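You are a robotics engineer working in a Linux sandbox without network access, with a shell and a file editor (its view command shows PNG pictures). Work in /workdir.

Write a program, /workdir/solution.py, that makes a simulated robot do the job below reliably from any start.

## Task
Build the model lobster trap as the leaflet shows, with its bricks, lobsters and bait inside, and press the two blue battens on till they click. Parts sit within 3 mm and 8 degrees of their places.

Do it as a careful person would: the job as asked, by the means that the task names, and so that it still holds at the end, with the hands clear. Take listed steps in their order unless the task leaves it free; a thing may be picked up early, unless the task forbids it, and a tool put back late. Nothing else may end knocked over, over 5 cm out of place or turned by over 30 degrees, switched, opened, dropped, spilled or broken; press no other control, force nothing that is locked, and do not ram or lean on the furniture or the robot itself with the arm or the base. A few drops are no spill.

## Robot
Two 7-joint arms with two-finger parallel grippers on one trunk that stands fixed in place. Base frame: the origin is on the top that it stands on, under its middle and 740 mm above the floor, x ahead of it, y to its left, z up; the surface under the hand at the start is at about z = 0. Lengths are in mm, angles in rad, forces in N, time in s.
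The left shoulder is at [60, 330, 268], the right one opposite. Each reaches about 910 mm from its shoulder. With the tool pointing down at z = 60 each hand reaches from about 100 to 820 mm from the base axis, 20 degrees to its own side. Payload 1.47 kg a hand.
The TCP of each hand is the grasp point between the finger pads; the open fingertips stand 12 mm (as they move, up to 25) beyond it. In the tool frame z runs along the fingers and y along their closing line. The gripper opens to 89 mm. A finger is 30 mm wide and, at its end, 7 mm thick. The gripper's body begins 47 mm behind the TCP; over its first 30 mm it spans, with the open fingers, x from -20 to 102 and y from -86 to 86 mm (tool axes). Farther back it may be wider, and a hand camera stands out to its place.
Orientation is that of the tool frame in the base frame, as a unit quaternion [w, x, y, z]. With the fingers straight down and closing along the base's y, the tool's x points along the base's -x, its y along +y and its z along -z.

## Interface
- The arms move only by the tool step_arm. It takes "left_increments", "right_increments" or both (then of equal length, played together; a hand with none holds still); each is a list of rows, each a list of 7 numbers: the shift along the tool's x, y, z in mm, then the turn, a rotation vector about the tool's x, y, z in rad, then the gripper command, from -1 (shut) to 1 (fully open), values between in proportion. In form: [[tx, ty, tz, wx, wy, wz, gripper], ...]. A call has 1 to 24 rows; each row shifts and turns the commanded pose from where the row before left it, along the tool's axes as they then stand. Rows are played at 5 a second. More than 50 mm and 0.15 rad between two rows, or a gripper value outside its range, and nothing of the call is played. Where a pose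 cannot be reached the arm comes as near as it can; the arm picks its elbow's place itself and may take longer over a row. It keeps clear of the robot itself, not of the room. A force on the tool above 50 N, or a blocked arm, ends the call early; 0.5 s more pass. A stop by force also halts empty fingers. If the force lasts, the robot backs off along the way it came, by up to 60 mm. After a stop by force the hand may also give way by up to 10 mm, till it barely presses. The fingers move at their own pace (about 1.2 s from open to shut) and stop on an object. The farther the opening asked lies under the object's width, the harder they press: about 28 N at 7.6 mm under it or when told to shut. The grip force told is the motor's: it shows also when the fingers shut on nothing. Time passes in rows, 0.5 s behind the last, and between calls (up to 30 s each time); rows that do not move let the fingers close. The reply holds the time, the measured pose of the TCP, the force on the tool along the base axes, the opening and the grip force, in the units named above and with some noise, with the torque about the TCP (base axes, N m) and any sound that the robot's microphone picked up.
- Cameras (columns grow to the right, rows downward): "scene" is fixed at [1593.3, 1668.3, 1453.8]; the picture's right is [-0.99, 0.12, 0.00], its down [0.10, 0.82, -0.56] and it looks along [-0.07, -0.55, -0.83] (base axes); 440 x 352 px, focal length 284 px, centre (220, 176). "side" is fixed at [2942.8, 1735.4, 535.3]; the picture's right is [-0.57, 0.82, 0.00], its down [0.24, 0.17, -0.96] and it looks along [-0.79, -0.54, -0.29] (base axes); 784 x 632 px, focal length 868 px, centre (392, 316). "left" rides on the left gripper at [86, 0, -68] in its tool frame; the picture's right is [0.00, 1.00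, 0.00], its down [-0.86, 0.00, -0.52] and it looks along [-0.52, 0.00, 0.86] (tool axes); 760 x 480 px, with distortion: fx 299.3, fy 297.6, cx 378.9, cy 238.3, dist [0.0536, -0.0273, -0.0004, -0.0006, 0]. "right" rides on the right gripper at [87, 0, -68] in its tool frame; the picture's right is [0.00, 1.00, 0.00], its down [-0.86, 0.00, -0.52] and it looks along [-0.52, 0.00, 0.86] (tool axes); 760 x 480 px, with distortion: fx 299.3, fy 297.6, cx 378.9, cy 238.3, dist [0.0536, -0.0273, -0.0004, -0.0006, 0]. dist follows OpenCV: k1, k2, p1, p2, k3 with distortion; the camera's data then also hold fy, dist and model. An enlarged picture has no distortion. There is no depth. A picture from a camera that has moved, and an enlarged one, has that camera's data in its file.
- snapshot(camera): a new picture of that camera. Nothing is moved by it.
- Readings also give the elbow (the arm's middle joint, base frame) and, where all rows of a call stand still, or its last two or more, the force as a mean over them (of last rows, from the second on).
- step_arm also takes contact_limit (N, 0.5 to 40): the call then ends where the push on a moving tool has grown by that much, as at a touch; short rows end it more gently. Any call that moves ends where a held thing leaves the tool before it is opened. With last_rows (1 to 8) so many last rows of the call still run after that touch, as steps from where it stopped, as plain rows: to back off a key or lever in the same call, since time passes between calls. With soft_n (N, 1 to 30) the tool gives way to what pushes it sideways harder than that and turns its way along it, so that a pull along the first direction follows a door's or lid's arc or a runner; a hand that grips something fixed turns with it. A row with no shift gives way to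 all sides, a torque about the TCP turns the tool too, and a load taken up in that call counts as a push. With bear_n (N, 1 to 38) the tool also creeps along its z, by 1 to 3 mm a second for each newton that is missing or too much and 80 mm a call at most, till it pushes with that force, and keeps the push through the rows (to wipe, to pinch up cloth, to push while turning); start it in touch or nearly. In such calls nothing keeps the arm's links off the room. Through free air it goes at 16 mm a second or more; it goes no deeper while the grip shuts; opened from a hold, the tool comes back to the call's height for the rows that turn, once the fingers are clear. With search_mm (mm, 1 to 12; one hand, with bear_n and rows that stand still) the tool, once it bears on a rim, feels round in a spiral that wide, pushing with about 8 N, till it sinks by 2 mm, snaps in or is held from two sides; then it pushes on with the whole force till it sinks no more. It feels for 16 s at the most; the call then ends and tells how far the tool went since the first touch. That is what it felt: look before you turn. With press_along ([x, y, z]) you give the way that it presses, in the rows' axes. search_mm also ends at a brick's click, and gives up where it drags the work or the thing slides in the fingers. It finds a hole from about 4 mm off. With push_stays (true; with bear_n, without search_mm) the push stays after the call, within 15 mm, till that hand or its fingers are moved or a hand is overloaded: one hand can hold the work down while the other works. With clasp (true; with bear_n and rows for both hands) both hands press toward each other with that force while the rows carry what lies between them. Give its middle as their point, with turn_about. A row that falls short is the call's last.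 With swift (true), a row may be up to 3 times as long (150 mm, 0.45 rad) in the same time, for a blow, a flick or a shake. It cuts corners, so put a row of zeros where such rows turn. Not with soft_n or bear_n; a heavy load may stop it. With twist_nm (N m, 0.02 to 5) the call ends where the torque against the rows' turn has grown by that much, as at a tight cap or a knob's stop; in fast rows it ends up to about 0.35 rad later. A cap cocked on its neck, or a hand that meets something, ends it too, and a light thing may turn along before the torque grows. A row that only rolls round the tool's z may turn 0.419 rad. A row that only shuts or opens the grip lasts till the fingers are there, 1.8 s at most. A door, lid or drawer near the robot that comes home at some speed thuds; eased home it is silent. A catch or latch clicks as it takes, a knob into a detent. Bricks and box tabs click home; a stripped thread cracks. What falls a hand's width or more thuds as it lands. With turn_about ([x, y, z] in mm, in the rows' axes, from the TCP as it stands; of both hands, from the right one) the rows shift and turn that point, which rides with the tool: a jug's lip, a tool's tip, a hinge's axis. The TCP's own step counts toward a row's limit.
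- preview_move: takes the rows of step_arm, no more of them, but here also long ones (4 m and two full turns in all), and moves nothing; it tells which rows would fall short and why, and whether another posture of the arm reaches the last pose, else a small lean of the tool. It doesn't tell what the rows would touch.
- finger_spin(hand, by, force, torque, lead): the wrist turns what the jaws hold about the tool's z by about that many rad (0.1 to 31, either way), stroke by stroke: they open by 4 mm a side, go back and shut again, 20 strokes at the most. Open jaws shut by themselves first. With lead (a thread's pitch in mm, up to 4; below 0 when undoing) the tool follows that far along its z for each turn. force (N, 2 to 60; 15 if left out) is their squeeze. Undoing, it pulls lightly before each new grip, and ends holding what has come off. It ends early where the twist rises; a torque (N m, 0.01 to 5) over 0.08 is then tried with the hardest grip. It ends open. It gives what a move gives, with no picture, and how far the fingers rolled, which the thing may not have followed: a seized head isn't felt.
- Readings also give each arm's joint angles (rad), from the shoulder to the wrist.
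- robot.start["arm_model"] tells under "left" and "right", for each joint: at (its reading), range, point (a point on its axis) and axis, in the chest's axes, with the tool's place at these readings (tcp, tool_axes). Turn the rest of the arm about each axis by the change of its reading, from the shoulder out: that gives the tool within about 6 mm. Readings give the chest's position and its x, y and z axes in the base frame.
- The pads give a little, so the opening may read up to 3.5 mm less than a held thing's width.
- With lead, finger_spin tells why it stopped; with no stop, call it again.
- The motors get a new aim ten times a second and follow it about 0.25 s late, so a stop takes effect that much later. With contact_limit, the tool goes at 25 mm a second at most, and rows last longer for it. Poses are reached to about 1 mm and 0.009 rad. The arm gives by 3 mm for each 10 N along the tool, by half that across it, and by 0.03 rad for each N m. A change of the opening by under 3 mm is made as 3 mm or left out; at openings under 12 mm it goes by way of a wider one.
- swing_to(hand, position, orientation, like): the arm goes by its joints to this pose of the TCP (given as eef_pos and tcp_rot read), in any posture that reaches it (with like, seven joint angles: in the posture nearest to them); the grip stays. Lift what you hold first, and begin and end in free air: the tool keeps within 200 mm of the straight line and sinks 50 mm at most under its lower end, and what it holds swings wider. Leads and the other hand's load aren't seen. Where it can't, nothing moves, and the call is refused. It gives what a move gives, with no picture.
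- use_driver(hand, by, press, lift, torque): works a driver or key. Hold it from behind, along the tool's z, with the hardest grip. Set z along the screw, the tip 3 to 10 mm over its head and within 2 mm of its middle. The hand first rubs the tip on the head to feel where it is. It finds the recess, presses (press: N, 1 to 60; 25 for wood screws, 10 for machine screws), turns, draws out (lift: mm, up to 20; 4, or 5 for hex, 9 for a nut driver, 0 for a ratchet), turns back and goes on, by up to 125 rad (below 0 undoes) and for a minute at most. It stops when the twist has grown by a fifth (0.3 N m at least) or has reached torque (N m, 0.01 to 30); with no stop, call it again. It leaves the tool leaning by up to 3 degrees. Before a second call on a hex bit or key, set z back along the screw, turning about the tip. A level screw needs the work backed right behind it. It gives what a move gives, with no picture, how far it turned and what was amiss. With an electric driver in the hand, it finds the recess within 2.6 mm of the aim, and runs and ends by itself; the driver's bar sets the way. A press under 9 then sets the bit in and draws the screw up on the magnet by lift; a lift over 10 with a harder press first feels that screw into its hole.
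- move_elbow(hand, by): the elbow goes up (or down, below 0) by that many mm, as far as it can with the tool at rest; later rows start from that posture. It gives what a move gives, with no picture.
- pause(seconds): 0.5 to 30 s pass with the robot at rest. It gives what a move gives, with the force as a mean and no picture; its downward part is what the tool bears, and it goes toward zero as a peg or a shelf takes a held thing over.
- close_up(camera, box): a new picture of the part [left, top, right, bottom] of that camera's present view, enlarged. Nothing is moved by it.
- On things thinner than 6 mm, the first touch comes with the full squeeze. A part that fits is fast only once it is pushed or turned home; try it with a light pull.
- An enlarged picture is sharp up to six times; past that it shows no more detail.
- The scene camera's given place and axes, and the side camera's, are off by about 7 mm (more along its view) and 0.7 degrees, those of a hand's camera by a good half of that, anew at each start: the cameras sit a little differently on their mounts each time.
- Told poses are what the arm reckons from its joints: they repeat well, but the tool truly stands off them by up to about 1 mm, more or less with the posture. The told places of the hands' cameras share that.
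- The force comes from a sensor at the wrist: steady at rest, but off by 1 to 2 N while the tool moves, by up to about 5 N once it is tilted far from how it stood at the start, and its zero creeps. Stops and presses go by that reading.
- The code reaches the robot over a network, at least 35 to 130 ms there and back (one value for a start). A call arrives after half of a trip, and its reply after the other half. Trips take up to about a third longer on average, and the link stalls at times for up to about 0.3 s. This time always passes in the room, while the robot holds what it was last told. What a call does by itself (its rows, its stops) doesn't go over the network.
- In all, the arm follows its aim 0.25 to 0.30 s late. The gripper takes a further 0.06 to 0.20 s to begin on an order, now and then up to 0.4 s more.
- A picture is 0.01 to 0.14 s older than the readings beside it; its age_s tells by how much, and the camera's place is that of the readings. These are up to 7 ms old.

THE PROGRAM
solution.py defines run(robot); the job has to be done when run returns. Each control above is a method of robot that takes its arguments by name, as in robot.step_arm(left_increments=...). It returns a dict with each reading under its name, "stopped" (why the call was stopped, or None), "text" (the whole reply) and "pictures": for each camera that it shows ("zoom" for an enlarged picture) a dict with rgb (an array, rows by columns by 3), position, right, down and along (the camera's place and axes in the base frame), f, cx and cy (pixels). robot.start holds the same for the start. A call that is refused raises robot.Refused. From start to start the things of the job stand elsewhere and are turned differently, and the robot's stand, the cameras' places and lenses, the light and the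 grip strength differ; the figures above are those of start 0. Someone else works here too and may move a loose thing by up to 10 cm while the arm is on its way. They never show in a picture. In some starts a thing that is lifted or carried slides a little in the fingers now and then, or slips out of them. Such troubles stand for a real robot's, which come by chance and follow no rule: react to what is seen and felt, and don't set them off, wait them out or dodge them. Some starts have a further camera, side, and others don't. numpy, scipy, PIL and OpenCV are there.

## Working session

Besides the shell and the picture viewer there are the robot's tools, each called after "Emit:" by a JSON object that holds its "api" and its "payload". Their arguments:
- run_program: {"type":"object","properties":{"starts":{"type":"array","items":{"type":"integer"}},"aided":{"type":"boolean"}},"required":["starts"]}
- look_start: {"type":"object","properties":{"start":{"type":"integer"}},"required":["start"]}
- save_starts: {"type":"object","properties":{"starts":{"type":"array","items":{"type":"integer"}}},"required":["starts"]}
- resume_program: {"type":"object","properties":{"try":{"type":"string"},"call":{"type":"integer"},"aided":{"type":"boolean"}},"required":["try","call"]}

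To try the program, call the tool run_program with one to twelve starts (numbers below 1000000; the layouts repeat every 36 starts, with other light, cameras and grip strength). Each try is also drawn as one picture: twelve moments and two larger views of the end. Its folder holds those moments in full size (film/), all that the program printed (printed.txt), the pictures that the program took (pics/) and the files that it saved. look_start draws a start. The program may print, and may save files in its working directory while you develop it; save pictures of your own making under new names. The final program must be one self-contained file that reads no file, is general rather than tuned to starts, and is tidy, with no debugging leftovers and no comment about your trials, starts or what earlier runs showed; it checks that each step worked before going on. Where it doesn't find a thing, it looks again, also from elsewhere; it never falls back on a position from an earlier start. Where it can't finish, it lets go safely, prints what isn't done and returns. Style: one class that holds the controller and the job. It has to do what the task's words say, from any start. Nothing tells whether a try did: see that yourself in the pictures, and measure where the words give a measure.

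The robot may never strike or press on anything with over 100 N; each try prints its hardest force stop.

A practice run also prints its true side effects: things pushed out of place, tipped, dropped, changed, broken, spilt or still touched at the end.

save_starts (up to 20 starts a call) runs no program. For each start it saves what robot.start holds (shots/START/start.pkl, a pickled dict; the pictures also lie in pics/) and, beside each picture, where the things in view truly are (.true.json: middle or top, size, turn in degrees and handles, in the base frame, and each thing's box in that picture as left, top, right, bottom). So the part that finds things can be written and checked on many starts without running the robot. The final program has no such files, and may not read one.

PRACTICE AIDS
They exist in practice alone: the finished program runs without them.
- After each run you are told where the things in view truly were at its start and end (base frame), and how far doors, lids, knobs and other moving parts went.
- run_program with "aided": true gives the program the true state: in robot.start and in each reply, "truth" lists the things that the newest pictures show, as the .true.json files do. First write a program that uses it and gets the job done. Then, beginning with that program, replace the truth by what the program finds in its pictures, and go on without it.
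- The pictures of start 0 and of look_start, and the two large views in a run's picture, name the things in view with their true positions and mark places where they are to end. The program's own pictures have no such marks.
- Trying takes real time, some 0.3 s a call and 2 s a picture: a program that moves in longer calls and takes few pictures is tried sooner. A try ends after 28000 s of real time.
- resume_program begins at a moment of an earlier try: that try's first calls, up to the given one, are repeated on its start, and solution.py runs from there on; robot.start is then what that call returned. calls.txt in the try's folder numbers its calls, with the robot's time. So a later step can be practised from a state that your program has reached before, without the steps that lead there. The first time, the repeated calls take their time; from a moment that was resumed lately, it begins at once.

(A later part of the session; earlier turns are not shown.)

```bash
cd /workdir && sed -n 400,571p src/d_sight.py; cat src/z_dev.py build.py
```

```text
                axes = axes @ turn(Z * (np.arctan2(axes[2, 1], axes[2, 0]) - np.arctan2(rest[2, 1], rest[2, 0])))
            up = axes @ rest[2, :3]
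            height = apply(rest, sort.shape.middle)[2]
            if up[2] > 0.97 and abs(height - middle[2]) < 4:
                axes = turn(unit(np.cross(up, Z)) * np.arccos(min(up[2], 1))) @ axes
                options.append((up[2], pose(np.r_[middle[:2], height] - axes @ sort.shape.middle, axes)))
    if options:
        start = max(options, key=lambda option: option[0])[1]
        flat = fit_pose(sort.shape, start, views, others, standing_doubt(sort, start, 1.5, False))
        if grade(flat) > grade(fit) - 0.04:
            return flat
    return fit


def locate(sort, count, views, area, others):
    """The best fits of up to count things of a sort that lie in a usual way and run into none of the other bodies."""
    form, starts = sort.shape, []
    blur, shift = (0.6, 3.5 if sort.round else 2.4) if sort.seats else (1.8, 13)
    for rest in sort.usual:
        upright_ = abs(rest[2, 2]) > 0.9
        mirrored = any(np.allclose((rest @ flip @ invert(rest))[:3, :3], turn(Z * np.pi), atol=0.01) for flip in sort.flips)
        period = 0 if sort.round and upright_ else np.pi if mirrored else 2 * np.pi
        picked = []
        for score, where in sightings(form, rest, period, views, area, 3 * count + 6, blur)[:300]:
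            if all(pose_gap(sort, where, earlier) > 8 + 0.1 * form.radius for _, earlier in picked):
                if not overlap(form, where, others):
                    picked.append((score, where))
                    if len(picked) == 2 * count + 2:
                        break
        starts += picked
    loose, fits = form.radius < 75 and form.colours != WOOD, []
    for _, where in sorted(starts, key=lambda start: -start[0])[:3 * count + 3]:
        fit = fit_pose(form, where, views, others, standing_doubt(sort, where, shift, loose))
        fits.append(settle(sort, fit, views, others) if loose else fit)
    return best_apart(form, fits, others)


def best_apart(form, fits, others):
    """The fits that run neither into the other bodies nor into better fits, the best first."""
    chosen = []
    for fit in sorted(fits, key=grade, reverse=True):
        if not overlap(form, fit.pose, others + [(form, earlier.pose) for earlier in chosen]):
            chosen.append(fit)
    return chosen


# ---------------------------------------------------------------- finding a part that has fallen

def unexplained(view, form, others):
    """A view's edge field and the share of a shape's colour, ever more shrunk, without what other bodies account for."""
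    kept, shaded = np.ones((2, *view.smooth.shape[:2]), np.float32)
    for body, where, _ in others:
        index = visible_edges(view, body, where, [each for each in others if each[1] is not where], 3000)
        pixels, depth = project(view, apply(where, body.edges[index, :3]))
        for pixel, radius in zip(np.rint(pixels).astype(int).tolist(), 2.2 * view.f / depth):
            cv2.circle(kept, pixel, int(radius + 0.5), 0, -1)
        for part in body.solids if set(body.colours) & set(form.colours) else ():
            pixels, depth = project(view, apply(where, part.corners))
            if depth.min() > 20:
                cv2.fillConvexPoly(shaded, cv2.convexHull(pixels.astype(np.int32)), 0.5)
    colour = colour_map(view, form.colours) * shaded * free_pixels(view) / 255
    maps = [np.dstack([edge_map(view, 0) * (kept * cv2.dilate(colour, np.ones((5, 5))))[..., None], colour])]
    for _ in range(5):
        maps.append(cv2.pyrDown(maps[-1]))
    return maps


def spread_of(form):
    """How far (mm) a shape's points move for a turn of one radian about each of its axes."""
    spread = form.edges[:, :3].var(0)
    return np.sqrt(spread.sum() - spread)


def spun(axes, vectors):
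    return axes @ Rotation.from_rotvec(vectors).as_matrix().astype(np.float32)


def come_to_rest(form, places, axes, ground, rng):
    """Lets copies of a shape tip over on a height map, their middles above the places. Gives middles and axes."""
    points = np.vstack([rng.permutation(form.corners)[:16], rng.permutation(form.edges[:, :3])[:int(form.radius / 3) + 16]])
    points, spread, rows = np.float32(points - form.middle), spread_of(form), np.arange(len(axes))
    offsets, heights = np.float32((places - ground.corner) / ground.step + 0.5), np.float32(ground.heights)
    lowest_z, lowest_axes = np.full(len(axes), np.inf), axes.copy()
    for step in 0.6 * spread.mean() * 0.7 ** np.arange(12):
        x, y, z = (axes[:, k] @ points.T for k in range(3))
        needed = heights[np.int32(x / ground.step + offsets[:, :1]), np.int32(y / ground.step + offsets[:, 1:])] - z
        support = needed.argmax(1)
        lower = needed[rows, support] < lowest_z
        lowest_z[lower], lowest_axes[lower] = needed[rows, support][lower], axes[lower]
        axes = spun(axes, step * unit(np.cross(points[support], axes[:, 2]) / spread) / np.maximum(spread, step))
    return np.float32(np.c_[places, lowest_z]), lowest_axes


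def rough_scores(form, middles, axes, views, maps, blur, most):
    """How well many poses of a shape agree with what is unexplained in the views; blur is in mm."""
    rng = np.random.default_rng(most)
    edges, inner = np.float32(rng.permutation(form.edges)[:most]), rng.permutation(form.inner)[:most // 4]
    points = np.float32(np.vstack([edges[:, :3], edges[:, :3] + edges[:, 3:6], inner]) - form.middle)
    edge, tint, edge_count, count = 0, 0, 0.1 * most, len(edges)
    for view, levels in zip(views, maps):
        eyes = ((np.float32(view.pose[:3, 3]) - middles)[:, None] @ axes)[:, 0]
        first, second = (eyes @ edges[:, k:k + 3].T > (points[:count] * edges[:, k:k + 3]).sum(1) for k in (6, 9))
        facing = np.where(edges[:, 12] > 0, first | second, first ^ second)
        back = np.float32(view.pose[:3, :3].T) @ axes
        x, y, z = (back[:, k] @ points.T - (back[:, k] * eyes).sum(1, keepdims=True) for k in range(3))
        x, y = x / z, y / z
        dx, dy = (each[:, count:2 * count] - each[:, :count] for each in (x, y))
        shrink = 2 ** int(np.clip(np.rint(np.log2(blur * view.f / np.median(z[:, 0]))), 0, 5))
        columns, rows = (np.delete(each, np.s_[count:2 * count], 1) * float(view.f / shrink) + float(centre / shrink)
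                         for each, centre in zip((x, y), view.centre))
        field = cv2.remap(levels[shrink.bit_length() - 1], columns, rows, cv2.INTER_LINEAR)
        along = (field[:, :count, 0] * (dy * dy - dx * dx) - 2 * field[:, :count, 1] * dx * dy) / (dx * dx + dy * dy + 1e-12)
        edge, edge_count, tint = edge + (along * facing).sum(1), edge_count + facing.sum(1), tint + field[:, count:, 2].mean(1)
    return edge / edge_count + 0.3 * tint / len(views)


def locate_fallen(sort, views, area, others):
    """The best fits of a part that lies in any way on the table or on the other bodies."""
    form, rng, count = sort.shape, np.random.default_rng(0), 12000
    low, high, blur = area.min(0), area.max(0), min(5, form.radius / 10)
    ground = relief([each[:2] for each in others], (low + high) / 2, (high - low).max() / 2 + form.radius + 30, 3, 1.5)
    maps = [unexplained(view, form, others) for view in views]

    def dropped(places):
        return come_to_rest(form, places, np.float32(Rotation.from_quat(rng.normal(size=(len(places), 4))).as_matrix()),
                            ground, rng)

    def ranked(batches, blur_, most):
        """The best of each set of like poses."""
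        order = np.argsort(-np.concatenate([rough_scores(form, *batch, views, maps, blur_, most) for batch in batches]))
        places, turned = (np.concatenate(each)[order[:count]] for each in zip(*batches))
        keys = np.rint(np.c_[places / (4 * blur), 3 * turned[..., 2], 3 * turned[..., 0] * (not sort.round)])
        best = np.sort(np.unique(keys, axis=0, return_index=True)[1])[:2000]
        return places[best], turned[best]

    middles, axes = ranked([dropped(rng.uniform(low, high, (count, 2))) for _ in range(int(np.prod(high - low) / 3e4) + 1)], 5, 48)
    middles, axes = ranked([(middles, axes), dropped(middles[np.arange(count) % 60, :2] + rng.uniform(-4, 4, (count, 2)))], blur, 240)
    for kept, step in ((400, blur), (200, 0.7 * blur), (100, 0.5 * blur), (60, 0.3 * blur), (40, 0.2 * blur)):
        parents = np.arange(count // 2) % min(kept, len(axes))
        shifts, turns = np.float32(rng.normal(size=(2, len(parents), 3)) * step * rng.random((len(parents), 1)))
        middles, axes = ranked([(middles[parents] + shifts, spun(axes[parents], turns / spread_of(form)))], 0.7 * step, 240)
    starts = []
    for middle, turned in zip(middles[:60], map(upright, axes)):
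        where = pose(middle - turned @ form.middle, turned)
        if all(pose_gap(sort, where, earlier) > 5 for earlier in starts):
            starts.append(where)
    fits = [fit_pose(form, where, views, others, free_doubt(form, where, 2)) for where in starts[:int(4 + 400 / form.radius)]]
    return best_apart(form, [settle(sort, fit, views, others) for fit in sorted(fits, key=grade)[-3:]], others)


def mount_errors(sights, floor):
    """The twists by which the two cameras sit off their told places, and the floor's pose.

    Sights are (hand, told camera pose, the floor's fit in that picture).
    """
    hands = sorted({hand for hand, _, _ in sights})
    weights = []
    for _, told, fit in sights:
        step = invert(fit.pose) @ told
        carry = np.block([[step[:3, :3], np.cross(step[:3, 3], step[:3, :3].T).T], [np.zeros((3, 3)), step[:3, :3]]])
        arm = carry * np.repeat([0.4, 0.0008], 3)
        weights.append(np.linalg.cholesky(np.linalg.inv(np.linalg.inv(fit.evidence + np.eye(6) * 1e-4) + arm @ arm.T)).T)

    def misses(values):
        mounts, place = dict(zip(hands, values[3:].reshape(-1, 6))), twisted(floor, np.r_[values[:2], 0, 0, 0, values[2]])
        rows = [weight @ twist_between(fit.pose, told @ invert(twisted(told, mounts[hand])) @ place)
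                for (hand, told, fit), weight in zip(sights, weights)]
        return np.concatenate(rows + [mount / np.repeat([4, 0.008], 3) / 2 for mount in mounts.values()])

    scales = np.r_[1, 1, 0.005, np.tile(np.repeat([1, 0.002], 3), len(hands))]
    values = least_squares(misses, np.zeros(len(scales)), x_scale=scales, loss="soft_l1").x
    return dict(zip(hands, values[3:].reshape(-1, 6))), twisted(floor, np.r_[values[:2], 0, 0, 0, values[2]])


# ---- dev tail
import pickle as _pk, time as _t, traceback as _tb, resource as _rs, os as _os
cv2.setNumThreads(1)
np.set_printoptions(precision=2, suppress=True, linewidth=200)
_L = open('log.txt', 'w'); _F = open('fits.pkl', 'wb'); _P = _pk.Pickler(_F); _S = Record(calls=0, pics=0, depth=0, t=0, T0=_t.time(), fits=0, quiet=0)
def _log(*a):
    print('%d %.0f %.0f %.0f' % (_S.calls + CALL0, _S.t, _t.process_time(), _t.time() - _S.T0), ' ' * _S.depth, *a, file=_L, flush=True)
def _name(form):
    return next((n for n, k in KINDS.items() if k.shape is form), 'trap')
_fit = fit_pose
def fit_pose(form, start, views, others, sigma):
    f = _fit(form, start, views, others, sigma)
    if not _S.quiet:
        _P.dump((form, start, [(v.n, v.pose, v.cast) for v in views], list(others), sigma, f)); _F.flush()
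        d = apply(f.pose, form.middle) - apply(start, form.middle)
        _log('#%d' % _S.fits, _name(form), [v.n for v in views], 'sh %.2f ti %.2f n %d' % (f.share, f.tint, f.count), 'd', d, 'deg', np.degrees(turn_vector(f.pose[:3, :3] @ start[:3, :3].T)))
        _S.fits += 1
    return f
def _finder(inner, label):
    def outer(sort, *a):
        _S.quiet += 1; r = inner(sort, *a); _S.quiet -= 1; views = a[-3]
        if r: _P.dump((sort.shape, r[0].pose, [(v.n, v.pose, v.cast) for v in views], list(a[-1]), a[-2], r[0])); _F.flush(); _S.fits += 1
        _log(label, '#%d' % (_S.fits - 1) if r else '', sort.name, [v.n for v in views], ' '.join('%.2f/%.2f%s' % (f.share, f.tint, apply(f.pose, sort.shape.middle).round()) for f in r[:STOCK.get(sort.name, 1) + 1]))
        return r
    return outer
locate, locate_fallen = _finder(locate, 'locate'), _finder(locate_fallen, 'fallen')
_view_of = view_of
def view_of(picture, blockers):
    v = _view_of(picture, blockers); v.n = _S.pics; _S.pics += 1
    _P.dump(Record(n=v.n, picture={k: x for k, x in picture.items() if k != 'rgb'}, blockers=blockers)); _F.flush()
    return v
def _traced(name):
    inner = getattr(TrapBuilder, name)
    def outer(self, *a, **k):
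        _log(name, *[x if isinstance(x, (str, int, float)) else getattr(x, 'name', None) or (x[:3, 3] if getattr(x, 'shape', 0) == (4, 4) else x if getattr(x, 'shape', 0) == (3,) else '') for x in a]); _S.depth += 1
        try:
            return inner(self, *a, **k)
        except (Setback, DeadEnd) as e:
            if not getattr(e, 'told', 0): _log('SETBACK', e); e.told = 1
            raise
        finally:
            _S.depth -= 1
    setattr(TrapBuilder, name, outer)
for _n in 'survey review search fit_in fetch pick hand_over handover detour insert lower press confirm watch park swing inspect release set_down recover stand_back'.split():
    _traced(_n)
class Dev(TrapBuilder):
    dropping = None
    def call(self, control, **a):
        class Spy:
            Refused = robot_.Refused
            def __getattr__(_, name):
                def go(**a):
                    try: r = getattr(robot_, name)(**a)
                    except robot_.Refused: _S.calls += 1; raise
                    self.readings.update(r); self.told(name, a, r); return r
                return go
        self.robot = Spy()
        return super().call(control, **a)
    def told(self, control, a, r):
        _S.calls += 1; _S.t = r.get('time_s', _S.t)
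        extra = [l for l in r['text'].split('\n') if not l.startswith(('time_s', 'left_', 'right_', 'chest', 'left joints allow', 'right joints allow'))]
        if control == 'close_up':
            if r.get('truth'): _pk.dump(r['truth'], open('truth%d.pkl' % _S.pics, 'wb'))
            if any(l.startswith('heard') for l in extra): _log('> look', extra)
        else:
            h = a.get('hand') or ('left' if 'left_increments' in a else 'right')
            _log('>', control[:4], h[0], len(a.get(h + '_increments', ())), a.get('contact_limit', a.get('by', '')), np.array(r[h + '_eef_pos']), 'e', twist_between(self.aim[h], self.tool(h))[:3].round(1), 'F', np.array(r[h + '_ft_force']), 'g', r[h + '_finger_gap'], 'q3 %.2f q7 %.2f' % tuple(self.joints(h)[[2, 6]]), 'L%.0f' % ball_gap(link_balls(self.arm[h], self.joints(h)[None]), self.tall())[0], ' | '.join(extra).replace('the force on the tool changed by as much as was asked; the commanded pose now lies on the row\'s line, as far along as the tool got', 'TOUCH')[:300])
    def calibrate(self, views):
        _S.quiet += 1
        try: super().calibrate(views)
        finally: _S.quiet -= 1
        _log('mount', *[m * (1, 1, 1, 1e3, 1e3, 1e3) for m in self.mount.values()], middle_of(self.floor), *self.cast.values())
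    def choose(self, sort, goal):
        thing, plans, final = super().choose(sort, goal)
        for p in plans: _log('plan', p.hand, round(p.cost, 2), p.width, p.opening, middle_of(thing), 'z', p.tool[:3, 2], 'to', apply(p.goal, sort.shape.middle), 'z', (p.goal @ p.hold)[:3, 2], final)
        return thing, plans, final
    def insert(self):
        if self.load.thing.sort.name in DROP:
            DROP.remove(self.load.thing.sort.name); self.dropping = np.random.default_rng(int(abs(self.floor.pose[0, 3]) * 100) + len(DROP)).uniform(0.05, 0.75)
        return super().insert()
    def lower(self, goal, feel_round):
        return super().lower(shifted(goal, turn(Z * _S.calls) @ X * OFFSET * 0 + turn(Z * len(self.built())) @ X * OFFSET), feel_round)
    def play(self, hand, path, **options):
        if self.dropping and self.carries(hand):
            k = int(self.dropping * len(path)) + 1; self.dropping = None; _log('FORCED DROP')
            super().play(hand, path[:k], **options); self.set_fingers(hand, self.load.width + 8); self.set_fingers(hand, 0)
        return super().play(hand, path, **options)
    def state(self):
        return dict(things=[(t.sort.name, t.pose, t.seat, t.stray) for t in self.things], mount=self.mount, aim=self.aim, opening=self.opening, bare=np.packbits(self.bare_table), bshape=self.bare_table.shape, table=self.table, cast=self.cast,
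                    lens={h: {k: (v if k != 'rgb' else v.shape) for k, v in l.items()} for h, l in self.lens.items()}, arm=self.arm, readings={k: v for k, v in self.readings.items() if k.startswith(('left_', 'right_'))})
    def survey(self):
        if STATE is None: super().survey()
    def fit_in(self, sort, seat):
        if any(t.sort is sort and t.seat is not None and pose_gap(sort, t.seat, seat) < 1 for t in self.things): return
        if not self.load: _pk.dump(self.state(), open('state%d.pkl' % (_S.calls + CALL0), 'wb')); _log('STATE', _S.calls + CALL0, 'rss', _rs.getrusage(0).ru_maxrss >> 10)
        if sort.name == UNTIL: raise KeyboardInterrupt
        super().fit_in(sort, seat); _log('DONE', sort.name)
def run(robot):
    global robot_
    robot_ = robot
    if STATE is None: b = Dev(robot)
    else:
        s = _pk.loads(__import__('base64').b64decode(STATE)); b = Dev.__new__(Dev)
        b.readings, b.arm, b.mount, b.aim, b.opening, b.load = dict(robot.start), s['arm'], s['mount'], s['aim'], s['opening'], None
        b.lens = {h: dict(l, rgb=np.zeros(l['rgb'], np.uint8)) for h, l in s['lens'].items()}
        b.bare_table = np.unpackbits(s['bare'])[:np.prod(s['bshape'])].reshape(s['bshape']) > 0
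        b.table, b.cast, b.focus, b.shunned, b.clicked = s['table'], s['cast'], MEETING, [], False
        b.things = [Record(sort=KINDS[t[0]], pose=t[1], seat=t[2], stray=t[3:] == (True,)) for t in s['things']]; b.floor = next(t for t in b.things if t.sort.name == 'floor')
        b.assembly = joined([(t.sort.shape, invert(b.floor.pose) @ t.pose) for t in b.built()])
    try: b.build()
    except KeyboardInterrupt: pass
    except Exception: _log(_tb.format_exc()); print(_tb.format_exc()[-600:])
    _log('END rss', _rs.getrusage(0).ru_maxrss >> 10)
"build.py [final | until=NAME | state=PATH | drop=a,b]"
import sys,base64,re
a=dict(x.split('=') if '=' in x else (x,1) for x in sys.argv[1:])
s=''.join(open('/workdir/src/'+f+'.py').read() for f in 'a_geom b_parts c_arm d_sight e_plan f_job'.split())
if 'final' not in a:
    st=a.get('state')
    s+='\nUNTIL=%r\nSTATE=%r\nCALL0=%d\nDROP=%r\nOFFSET=%s\n'%(a.get('until'),st and base64.b64encode(open(st,'rb').read()).decode(),int(re.search(r'state(\d+)',st)[1]) if st else 0,[x for x in a.get('drop','').split(',') if x],a.get('offset',0))+open('/workdir/src/z_dev.py').read()
compile(s,'solution.py','exec'); open('/workdir/solution.py','w').write(s); print(len(s.splitlines()),'lines')
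```

```bash
cd /workdir && sed -n 1,430p src/f_job.py
```

```text
# ---------------------------------------------------------------- the controller and the job

HANDS = {"left": 1, "right": -1}
DOWN = np.diag([-1.0, 1.0, -1.0])
REACH = np.array([(60, -760), (920, -760), (920, 760), (60, 760)], np.float32)
CRUISE = 140
MEETING = np.array([480.0, 0, 200])
SEEN, SURE = 0.7, 0.85
ATTEMPTS = 10
TRUNK = shape([lathe(0, 0, [(60, 0), (60, 900)], 8)] + [lathe(60, 330 * s, [(65, 0), (65, 300)], 8) for s in SIDES])
FIXTURES = {"leaflet": 1, "tray": 2}
STOCK = {**FIXTURES, **{name: len(KINDS[name].seats) for name in PARTS}}


class Setback(Exception):
    """Something did not go as planned."""


class NoWay(Setback):
    """An arm can't get to a pose."""


class DeadEnd(Exception):
    """The job can't be finished."""


def other(hand):
    return "left" if hand == "right" else "right"


def middle_of(thing):
    return apply(thing.pose, thing.sort.shape.middle)


def corners_of(thing, margin=0):
    """The corners of a thing's bounding box, widened by a margin."""
    corners = thing.sort.shape.corners
    return apply(thing.pose, box(*zip(corners.min(0) - margin, corners.max(0) + margin), spacing=1e3).corners)


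def seated(sort, where, seat):
    """Whether a part sits in a seat; a batten stands a little proud till it is pressed."""
    return pose_gap(sort, where, seat) < (4 if sort.name == "batten" else 3)


def levelled(where):
    """The nearest pose that stands level on the table."""
    return pose(where[:3, 3] * (1, 1, 0), yaw=np.arctan2(where[1, 0], where[0, 0]))


class TrapBuilder:
    """Builds the model lobster trap: one hand carries each part while the camera of the other one watches."""

    def __init__(self, robot):
        start = robot.start
        chest = pose(start["chest position"], upright(np.transpose(start["chest axes"])))
        self.robot = robot
        self.readings = dict(start)
        self.arm = {hand: arm_of(start["arm_model"][hand], chest) for hand in HANDS}
        self.lens = {hand: start["pictures"][hand] for hand in HANDS}
        self.mount = {hand: np.zeros(6) for hand in HANDS}
        self.cast = {hand: np.zeros(2) for hand in HANDS}
        self.aim = {hand: self.tool(hand) for hand in HANDS}
        self.opening = dict.fromkeys(HANDS, OPEN)
        self.things = []
        self.floor = None
        self.assembly = KINDS["floor"].shape
        self.table = REACH
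        self.bare_table = None
        self.load = None
        self.focus = MEETING
        self.shunned = []
        self.clicked = False

    # ------------------------------------------------------------ readings and what is known

    def call(self, control, **arguments):
        """Uses one of the robot's controls, listens for a click, and notices a part that has left the fingers."""
        try:
            reply = getattr(self.robot, control)(**arguments)
        except self.robot.Refused as refusal:
            raise NoWay(f"{control} was refused: {refusal}") from refusal
        self.readings.update(reply)
        heard = " ".join(line for line in reply["text"].splitlines() if line.startswith("heard"))
        self.clicked = self.clicked or "snap" in heard or "click" in heard
        load = self.load
        if load and self.readings[load.hand + "_finger_gap"] < load.gap / 2:
            self.load, self.focus = None, self.tool(load.hand)[:3, 3]
            self.forget([load.thing])
            raise Setback(f"the {load.thing.sort.name} slipped out of the fingers")
        return reply

    def tool(self, hand):
        w, x, y, z = self.readings[hand + "_tcp_rot"]
        return pose(self.readings[hand + "_eef_pos"], Rotation.from_quat([x, y, z, w]).as_matrix())

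    def joints(self, hand):
        return np.array(self.readings[hand + "_joint angles"], float)

    def gap(self, hand):
        return int(np.clip(round(self.readings[hand + "_finger_gap"]), 0, OPEN))

    def carries(self, hand):
        return self.load is not None and self.load.hand == hand

    def bodies(self, *skipped):
        """Shapes and poses of the things that stand somewhere, but for the skipped ones."""
        skipped += (self.load.thing,) if self.load else ()
        return [(thing.sort.shape, thing.pose) for thing in self.things if all(thing is not s for s in skipped)]

    def screens(self, point, *skipped):
        """The bodies that may hide something near a point."""
        return [(form, where, 0) for form, where in self.bodies(*skipped)
                if np.linalg.norm(apply(where, form.middle) - point) < form.radius + 220]

    def loose(self, name=None):
        return [thing for thing in self.things
                if thing.seat is None and thing is not self.floor and name in (None, thing.sort.name)]

    def built(self):
        """The wooden parts of the trap as far as it stands."""
        return [self.floor] + [thing for thing in self.things if thing.seat is not None and thing.sort.shape.colours == WOOD]

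    def note(self, sort, where, stray=False):
        self.things.append(Record(sort=sort, pose=where, seat=None, stray=stray))
        return self.things[-1]

    def forget(self, things):
        self.things = [thing for thing in self.things if all(thing is not lost for lost in things)]

    def move_floor(self, where):
        self.floor.pose = levelled(where)
        for thing in self.things:
            if thing.seat is not None:
                thing.pose = self.floor.pose @ thing.seat

    # ------------------------------------------------------------ moving the arms

    def send(self, hand, rows, **options):
        """Plays twists as rows and tells whether all of them ran."""
        grip = 2 * self.opening[hand] / OPEN - 1
        rows, stopped = [[*map(float, row), grip] for row in rows], None
        for first in range(0, len(rows), 24):
            stopped = stopped or self.call("step_arm", **{hand + "_increments": rows[first:first + 24]}, **options)["stopped"]
        if stopped:
            self.aim[hand] = self.tool(hand)
        return not stopped

    def play(self, hand, path, **options):
        start, self.aim[hand] = self.aim[hand], path[-1]
        return self.send(hand, [twist_between(a, b) for a, b in zip([start] + path, path)], **options)

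    def feel_to(self, hand, target, step=5.0, force=8):
        """Moves slowly from where the tool truly is to a pose, and tells whether nothing was touched on the way."""
        self.aim[hand] = self.tool(hand)
        return self.play(hand, glide(self.aim[hand], target, step), contact_limit=force)

    def set_fingers(self, hand, opening):
        self.opening[hand] = opening
        self.send(hand, np.zeros((1, 6)))

    def outline(self, hand):
        """Points on the hand and on what it carries, in the tool's axes."""
        points = [thinned(part, 250) for part in hand_points(self.gap(hand), self.gap(hand))]
        if self.carries(hand):
            form = self.load.thing.sort.shape
            points.append(apply(self.load.pose, np.vstack([form.corners, thinned(form.edges[:, :3], 150)])))
        return np.vstack(points)

    def lifted(self, hand, tool, level=CRUISE):
        """A tool pose, raised till all of the hand and its load is above a level."""
        return shifted(tool, Z * max(0, level - apply(tool, self.outline(hand))[:, 2].min()))

    def balls(self, hand, joints):
        """Balls that cover an arm with its hand and load, for rows of joint angles."""
        own = HAND_BALLS
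        if self.carries(hand):
            corners = corners_of(Record(sort=self.load.thing.sort, pose=self.load.pose))
            own = np.vstack([own, np.c_[corners, np.full(len(corners), 20)]])
        moved = [np.c_[apply(tool, own[:, :3]), own[:, 3]] for tool in arm_state(self.arm[hand], joints)[0]]
        return np.concatenate([link_balls(self.arm[hand], joints), moved], 1)

    def tall(self):
        """Balls along the upper edges of the leaflet, which stands as high as the shoulders."""
        points = np.vstack([apply(sheet.pose, sheet.sort.shape.edges[::5, :3]) for sheet in self.loose("leaflet")] + [Z * 1e4])
        return np.pad(points[points[:, 2] > 170], ((0, 0), (0, 1)))

    def surroundings(self):
        """Height maps that keep the hands, and the arms' links, off everything that stands round them."""
        bodies = self.bodies()
        return relief(bodies + [(TRUNK, pose())], (400, 0), 900, 10, 18), relief(bodies, (400, 0), 900, 15, 62)

    def margins(self, hand, tools, joints, grounds, others):
        """For poses of an arm: how far (mm) it stays above the things, off the other arm's balls and off the leaflet."""
        points, balls = self.outline(hand), self.balls(hand, joints)
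        links = balls[:, 2:15, :3] - Z * balls[:, 2:15, 3:]
        above = headroom(grounds[0], np.array([apply(tool, points) for tool in tools]))
        return np.minimum(above, headroom(grounds[1], links) + 15), ball_gap(balls, others), ball_gap(balls[:, :6], self.tall())

    def route(self, hand, target):
        """A path to a pose above the things that the arm can follow freely, or None."""
        arm, start, grounds = self.arm[hand], self.aim[hand], self.surroundings()
        others = self.balls(other(hand), self.joints(other(hand))[None])[0]
        now = self.margins(hand, [start], self.joints(hand)[None], grounds, others)
        for level in (CRUISE, 210, 310):
            up, over = self.lifted(hand, start, level), self.lifted(hand, target, level)
            for winding in (0, 1, -1):
                rise, across = glide(start, up, 25) + [up], glide(up, over, 42, winding) + [over]
                path = rise + across + glide(over, target, 25) + [target]
                joints = follow(arm, self.joints(hand), path)
                if joints is not None and leeway(arm, joints).min() > min(0.1, leeway(arm, self.joints(hand)) - 0.01):
                    clear, apart, off = self.margins(hand, path, joints, grounds, others)
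                    if clear[len(rise):].min() > 12 and apart.min() > min(20, now[1][0] - 2) and off.min() > min(4, now[2][0] - 1):
                        return path
        return None

    def swing(self, hand, target):
        """Goes to a pose by the joints, into the posture with the elbow on top."""
        x, y, z, w = Rotation.from_matrix(target[:3, :3]).as_quat().tolist()
        like = postures(self.arm[hand], target[None])[0][0].tolist()
        reply = self.call("swing_to", hand=hand, position=target[:3, 3].tolist(), orientation=[w, x, y, z], like=like)
        self.aim[hand] = self.tool(hand) if reply["stopped"] else target
        if reply["stopped"]:
            raise Setback(reply["stopped"])

    def rise(self, hand, level=CRUISE):
        """Lifts the hand straight up, slowly at first, to a level and clear of what stands round it."""
        level = max(level, relief(self.bodies(), self.aim[hand][:3, 3], 45, 5, 5).heights.max() + 15)
        top = self.lifted(hand, self.aim[hand], level)
        heights = np.cumsum(np.minimum(3 * 1.3 ** np.arange(30), 25))
        path = [shifted(self.aim[hand], Z * z) for z in heights[heights < top[2, 3] - self.aim[hand][2, 3]]]
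        if not self.play(hand, path + [top, top]):
            raise Setback("the hand was stopped while it rose")
        self.aim[hand] = self.tool(hand)

    def retreat(self, hand):
        """Draws an empty hand away from what lies between its fingers."""
        if abs(self.aim[hand][2, 1]) > 0.1:
            self.feel_to(hand, backed(self.aim[hand], 100))
        self.rise(hand)

    def raise_elbow(self, hand):
        arm = self.arm[hand]
        now, top = arm_state(arm, np.vstack([self.joints(hand), postures(arm, self.aim[hand][None])[0]]))[1][:, 3, 2]
        if top - now > (2 if ball_gap(link_balls(arm, self.joints(hand)[None]), self.tall())[0] < 45 else 6):
            self.call("move_elbow", hand=hand, by=float(top - now + 10))

    def travel(self, hand, target, first=True):
        """Goes to a pose above the things; the other arm makes way if need be."""
        path = self.route(hand, target)
        if path is None and first and not self.carries(other(hand)):
            self.park(other(hand), False)
            path = self.route(hand, target)
        if path is None:
            self.rise(hand, 330)
            self.swing(hand, self.lifted(hand, target, 330))
            path = self.route(hand, target)
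        if path is None or not self.play(hand, path) or np.linalg.norm((self.tool(hand) - target)[:3, 3]) > 15:
            self.aim[hand] = self.tool(hand)
            raise NoWay("there is no free way for the arm")
        self.raise_elbow(hand)

    def park(self, hand, first=True):
        side = HANDS[hand]
        options = np.array([pose((380, side * 520, 380), DOWN, yaw) for yaw in np.arange(12) * np.pi / 6])
        joints, room = postures(self.arm[hand], options)
        turning = np.abs(joints[:, 6] - self.joints(hand)[6]) + 100 * (room < 0.3)
        self.travel(hand, options[np.argmin(turning)], first)

    # ------------------------------------------------------------ looking

    def look(self, hand, points=None):
        """A view from a hand's camera, enlarged to hold the points."""
        lens = self.lens[hand]
        size = np.array(lens["rgb"].shape[1::-1])
        low, high = np.zeros(2), size
        if points is not None:
            local = apply(invert(self.tool(hand) @ CAMERA), points)
            pixels = np.clip(local[:, :2] / np.maximum(local[:, 2:], 1) * lens["f"] + (lens["cx"], lens["cy"]), 0, size)
            half = size / 2 * np.clip(((np.ptp(pixels, axis=0) + 30) / size).max(), 0.2, 1)
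            centre = np.clip((pixels.min(0) + pixels.max(0)) / 2, half, size - half)
            low, high = centre - half, centre + half
        box_ = [int(round(value)) for value in (*low, *high)]
        picture = self.call("close_up", camera=hand, box=box_)["pictures"]["zoom"]
        blockers = [(hand_shape(self.gap(each)), self.tool(each), 1.5) for each in HANDS]
        view = view_of(picture, blockers + [(CAMERA_SHAPE, self.tool(other(hand)), 3)])
        view.hand, view.pose, view.cast = hand, twisted(view.told, self.mount[hand]), self.cast[hand]
        return view

    def viewpoints(self, hand, point, distances, elevations, others):
        """The poses from which a hand's camera can look at a point, with the arm's joint angles and leeway there."""
        tools = np.array([looking(point, distance, heading, np.radians(elevation), 0.1) for distance in distances
                          for elevation in elevations for heading in np.arange(18) * np.pi / 9])
        joints, room = postures(self.arm[hand], tools)
        clear, apart, off = self.margins(hand, tools, joints, self.surroundings(), others)
        good = (room > 0.25) & (clear > 25) & (apart > 35) & (off > 15)
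        return tools[good], joints[good], room[good]

    def inspect(self, point, radius, count=3, hands=None):
        """Views of a spot from several sides, taken by the hand that gets round it best."""
        others = self.balls(self.load.hand, self.joints(self.load.hand)[None])[0] if self.load else np.zeros((1, 4))
        for farther, elevation in ((1, 62), (1.3, 50), (1.6, 72)):
            options = {hand: self.viewpoints(hand, point, [farther * max(280, 1.8 * radius)], [elevation], others)
                       for hand in hands or HANDS if not self.carries(hand)}
            hand = max(options, key=lambda each: len(options[each][0]) + np.tanh(HANDS[each] * point[1] / 200) * 4)
            tools, joints, _ = options[hand]
            if len(tools) > 2:
                break
        order = np.argsort(joints[:, 6] * (1 if self.joints(hand)[6] < 0 else -1))
        self.opening[hand], views = OPEN, []
        for k in sorted({int((n + 0.5) * len(order) / count) for n in range(count)}) if len(order) else ():
            with suppress(NoWay):
                self.travel(hand, tools[order[k]])
                views.append(self.look(hand, point + circle(radius, 12)))
        return views

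    def overview(self):
        """Views of the whole table from high above."""
        views = []
        for hand in HANDS:
            self.opening[hand] = OPEN
            self.rise(hand, 360)
        tours = {hand: [looking(np.array([500, side * 270, 0]), 520, np.radians(-side * heading), np.radians(70), 0.1)
                        for heading in (35, 120, 210, 300)] for hand, side in HANDS.items()}
        for hand in sorted(HANDS, key=lambda each: -HANDS[each] * self.aim[each][1, 3]):
            self.swing(hand, tours[hand][0])
        for hand in HANDS:
            for tool in tours[hand]:
                self.travel(hand, tool)
                views.append(self.look(hand))
            self.cast[hand][:] = colour_cast(views[-len(tours[hand]):])
            self.park(hand)
        return views

    def calibrate(self, views):
        """Learns from views of the floor how the two cameras sit on their mounts."""
        form, where, sights = self.assembly, self.floor.pose, []
        for view in views:
            others = self.screens(where[:3, 3], *self.built())
            fit = fit_pose(form, where, [view], others, doubt(where, 6, 0.5, 0.012, 0.002))
            fit = fit_pose(form, fit.pose, [view], others, doubt(where, 1.5, 2, 0.004, 0.006))
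            if fit.count > 200 and fit.share > 0.4:
                fit.pose = view.told @ invert(view.pose) @ fit.pose
                sights.append((view.hand, view.told, fit))
        if len({hand for hand, _, _ in sights}) < 2:
            raise Setback("the cameras don't both show the trap's floor")
        self.mount, where = mount_errors(sights, where)
        self.move_floor(where)
        for view in views:
            view.pose = twisted(view.told, self.mount[view.hand])

    def area_round(self, point, radius):
        """The part of the table round a point."""
        disc = np.float32((point + circle(radius, 12))[:, :2])
        size, outline = cv2.intersectConvexConvex(disc, np.float32(self.table))
        return outline.reshape(-1, 2) if size > radius ** 2 / 2 else disc

    def find_floor(self, views, area, least=0.3):
        """Looks for the trap in an area and tells whether it is there."""
        fits = locate(kind("floor", self.assembly, usual=[pose()]), 1, views, area, [])
        if not fits or fits[0].share < least:
            return False
        self.floor = self.floor or self.note(KINDS["floor"], fits[0].pose)
        self.move_floor(fits[0].pose)
        return True

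    def missing(self, name):
        return STOCK[name] - sum(thing.sort.name == name for thing in self.things)

    def gather(self, scenes, names, least=SEEN, fallen=False):
        """Looks in scenes (views, area) for the things of these names that aren't known yet. Gives the doubtful finds."""
        added, finds = True, []
        while added:
            others, added, finds = [(form, where, 0) for form, where in self.bodies()], False, []
            for sort in map(KINDS.get, names):
                for views, area in [scene for scene in scenes if scene[0] and self.missing(sort.name)]:
                    fits = locate(sort, self.missing(sort.name), views, area, others)
                    if fallen and sort.seats and not (fits and grade(fits[0]) > SURE + 0.1):
                        fits += locate_fallen(sort, views, area, others)
                    finds += [(sort, fit) for fit in fits]
            finds.sort(key=lambda find: -grade(find[1]))
            for sort, fit in finds:
                if self.missing(sort.name) and grade(fit) > (SURE if added else least) and \
                        not overlap(sort.shape, fit.pose, self.bodies()):
                    added = bool(self.note(sort, fit.pose, fallen))
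        return [Record(sort=sort, pose=fit.pose) for sort, fit in finds if sort.seats and grade(fit) > 0.55]

    def survey(self):
        """Finds the trap's floor, the trays, the leaflet and the parts."""
        self.forget(self.loose())
        wide = self.overview()
        self.table = table_outline(wide, REACH)
        if not self.find_floor(wide, self.table):
            raise Setback("the trap's floor isn't to be seen")
        self.calibrate(wide)
        self.gather([(wide, self.table)], FIXTURES)
        self.calibrate(wide + [view for hand in HANDS for view in self.inspect(middle_of(self.floor), 160, 2, [hand])])
        self.bare_table = plan_view(wide, REACH, 0, ("table",))[..., 2] > 0.1
        scenes = [(self.inspect(middle_of(tray), 230), self.area_round(middle_of(tray), 340)) for tray in self.loose("tray")]
        self.forget(self.loose("tray"))
        self.gather(scenes, PARTS)
        self.gather(scenes, ("tray",))
        self.gather([(wide, self.table)], ("tray",))

    def review(self, point, radius=200, count=3, least=SURE):
        """Looks afresh at all that stands round a point, and more closely at a doubtful find."""
        point = np.r_[point[:2], 20]
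        views = self.inspect(point, radius, count)
        if not views:
            return
        scenes = [(views, self.area_round(point, radius + 60))]
        if np.linalg.norm((middle_of(self.floor) - point)[:2]) < radius + 50:
            fit = self.fit_trap(views, 3, self.floor.pose)
            if fit.share > 0.5 or not self.find_floor(views, self.area_round(point, radius + 150), max(fit.share + 0.1, 0.4)):
                self.move_floor(fit.pose if fit.share > 0.35 else self.floor.pose)
        near = [thing for thing in self.loose() if np.linalg.norm((middle_of(thing) - point)[:2]) < radius
                and not (self.load and thing is self.load.thing)]
        gone = [thing for thing in near if not (self.refind(thing, views) if thing.stray else self.refit(thing, views, 2))]
        self.forget(gone)
        self.gather(scenes, FIXTURES)
        for thing in gone:
            if thing.sort.name in FIXTURES and self.missing(thing.sort.name):
                self.things.append(thing)
        doubtful = self.gather(scenes, PARTS, least, True)
        if doubtful and least == SURE:
            self.review(middle_of(doubtful[0]), doubtful[0].sort.shape.radius + 55, 4, (SEEN + SURE) / 2)

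    def refit(self, thing, views, shift):
```

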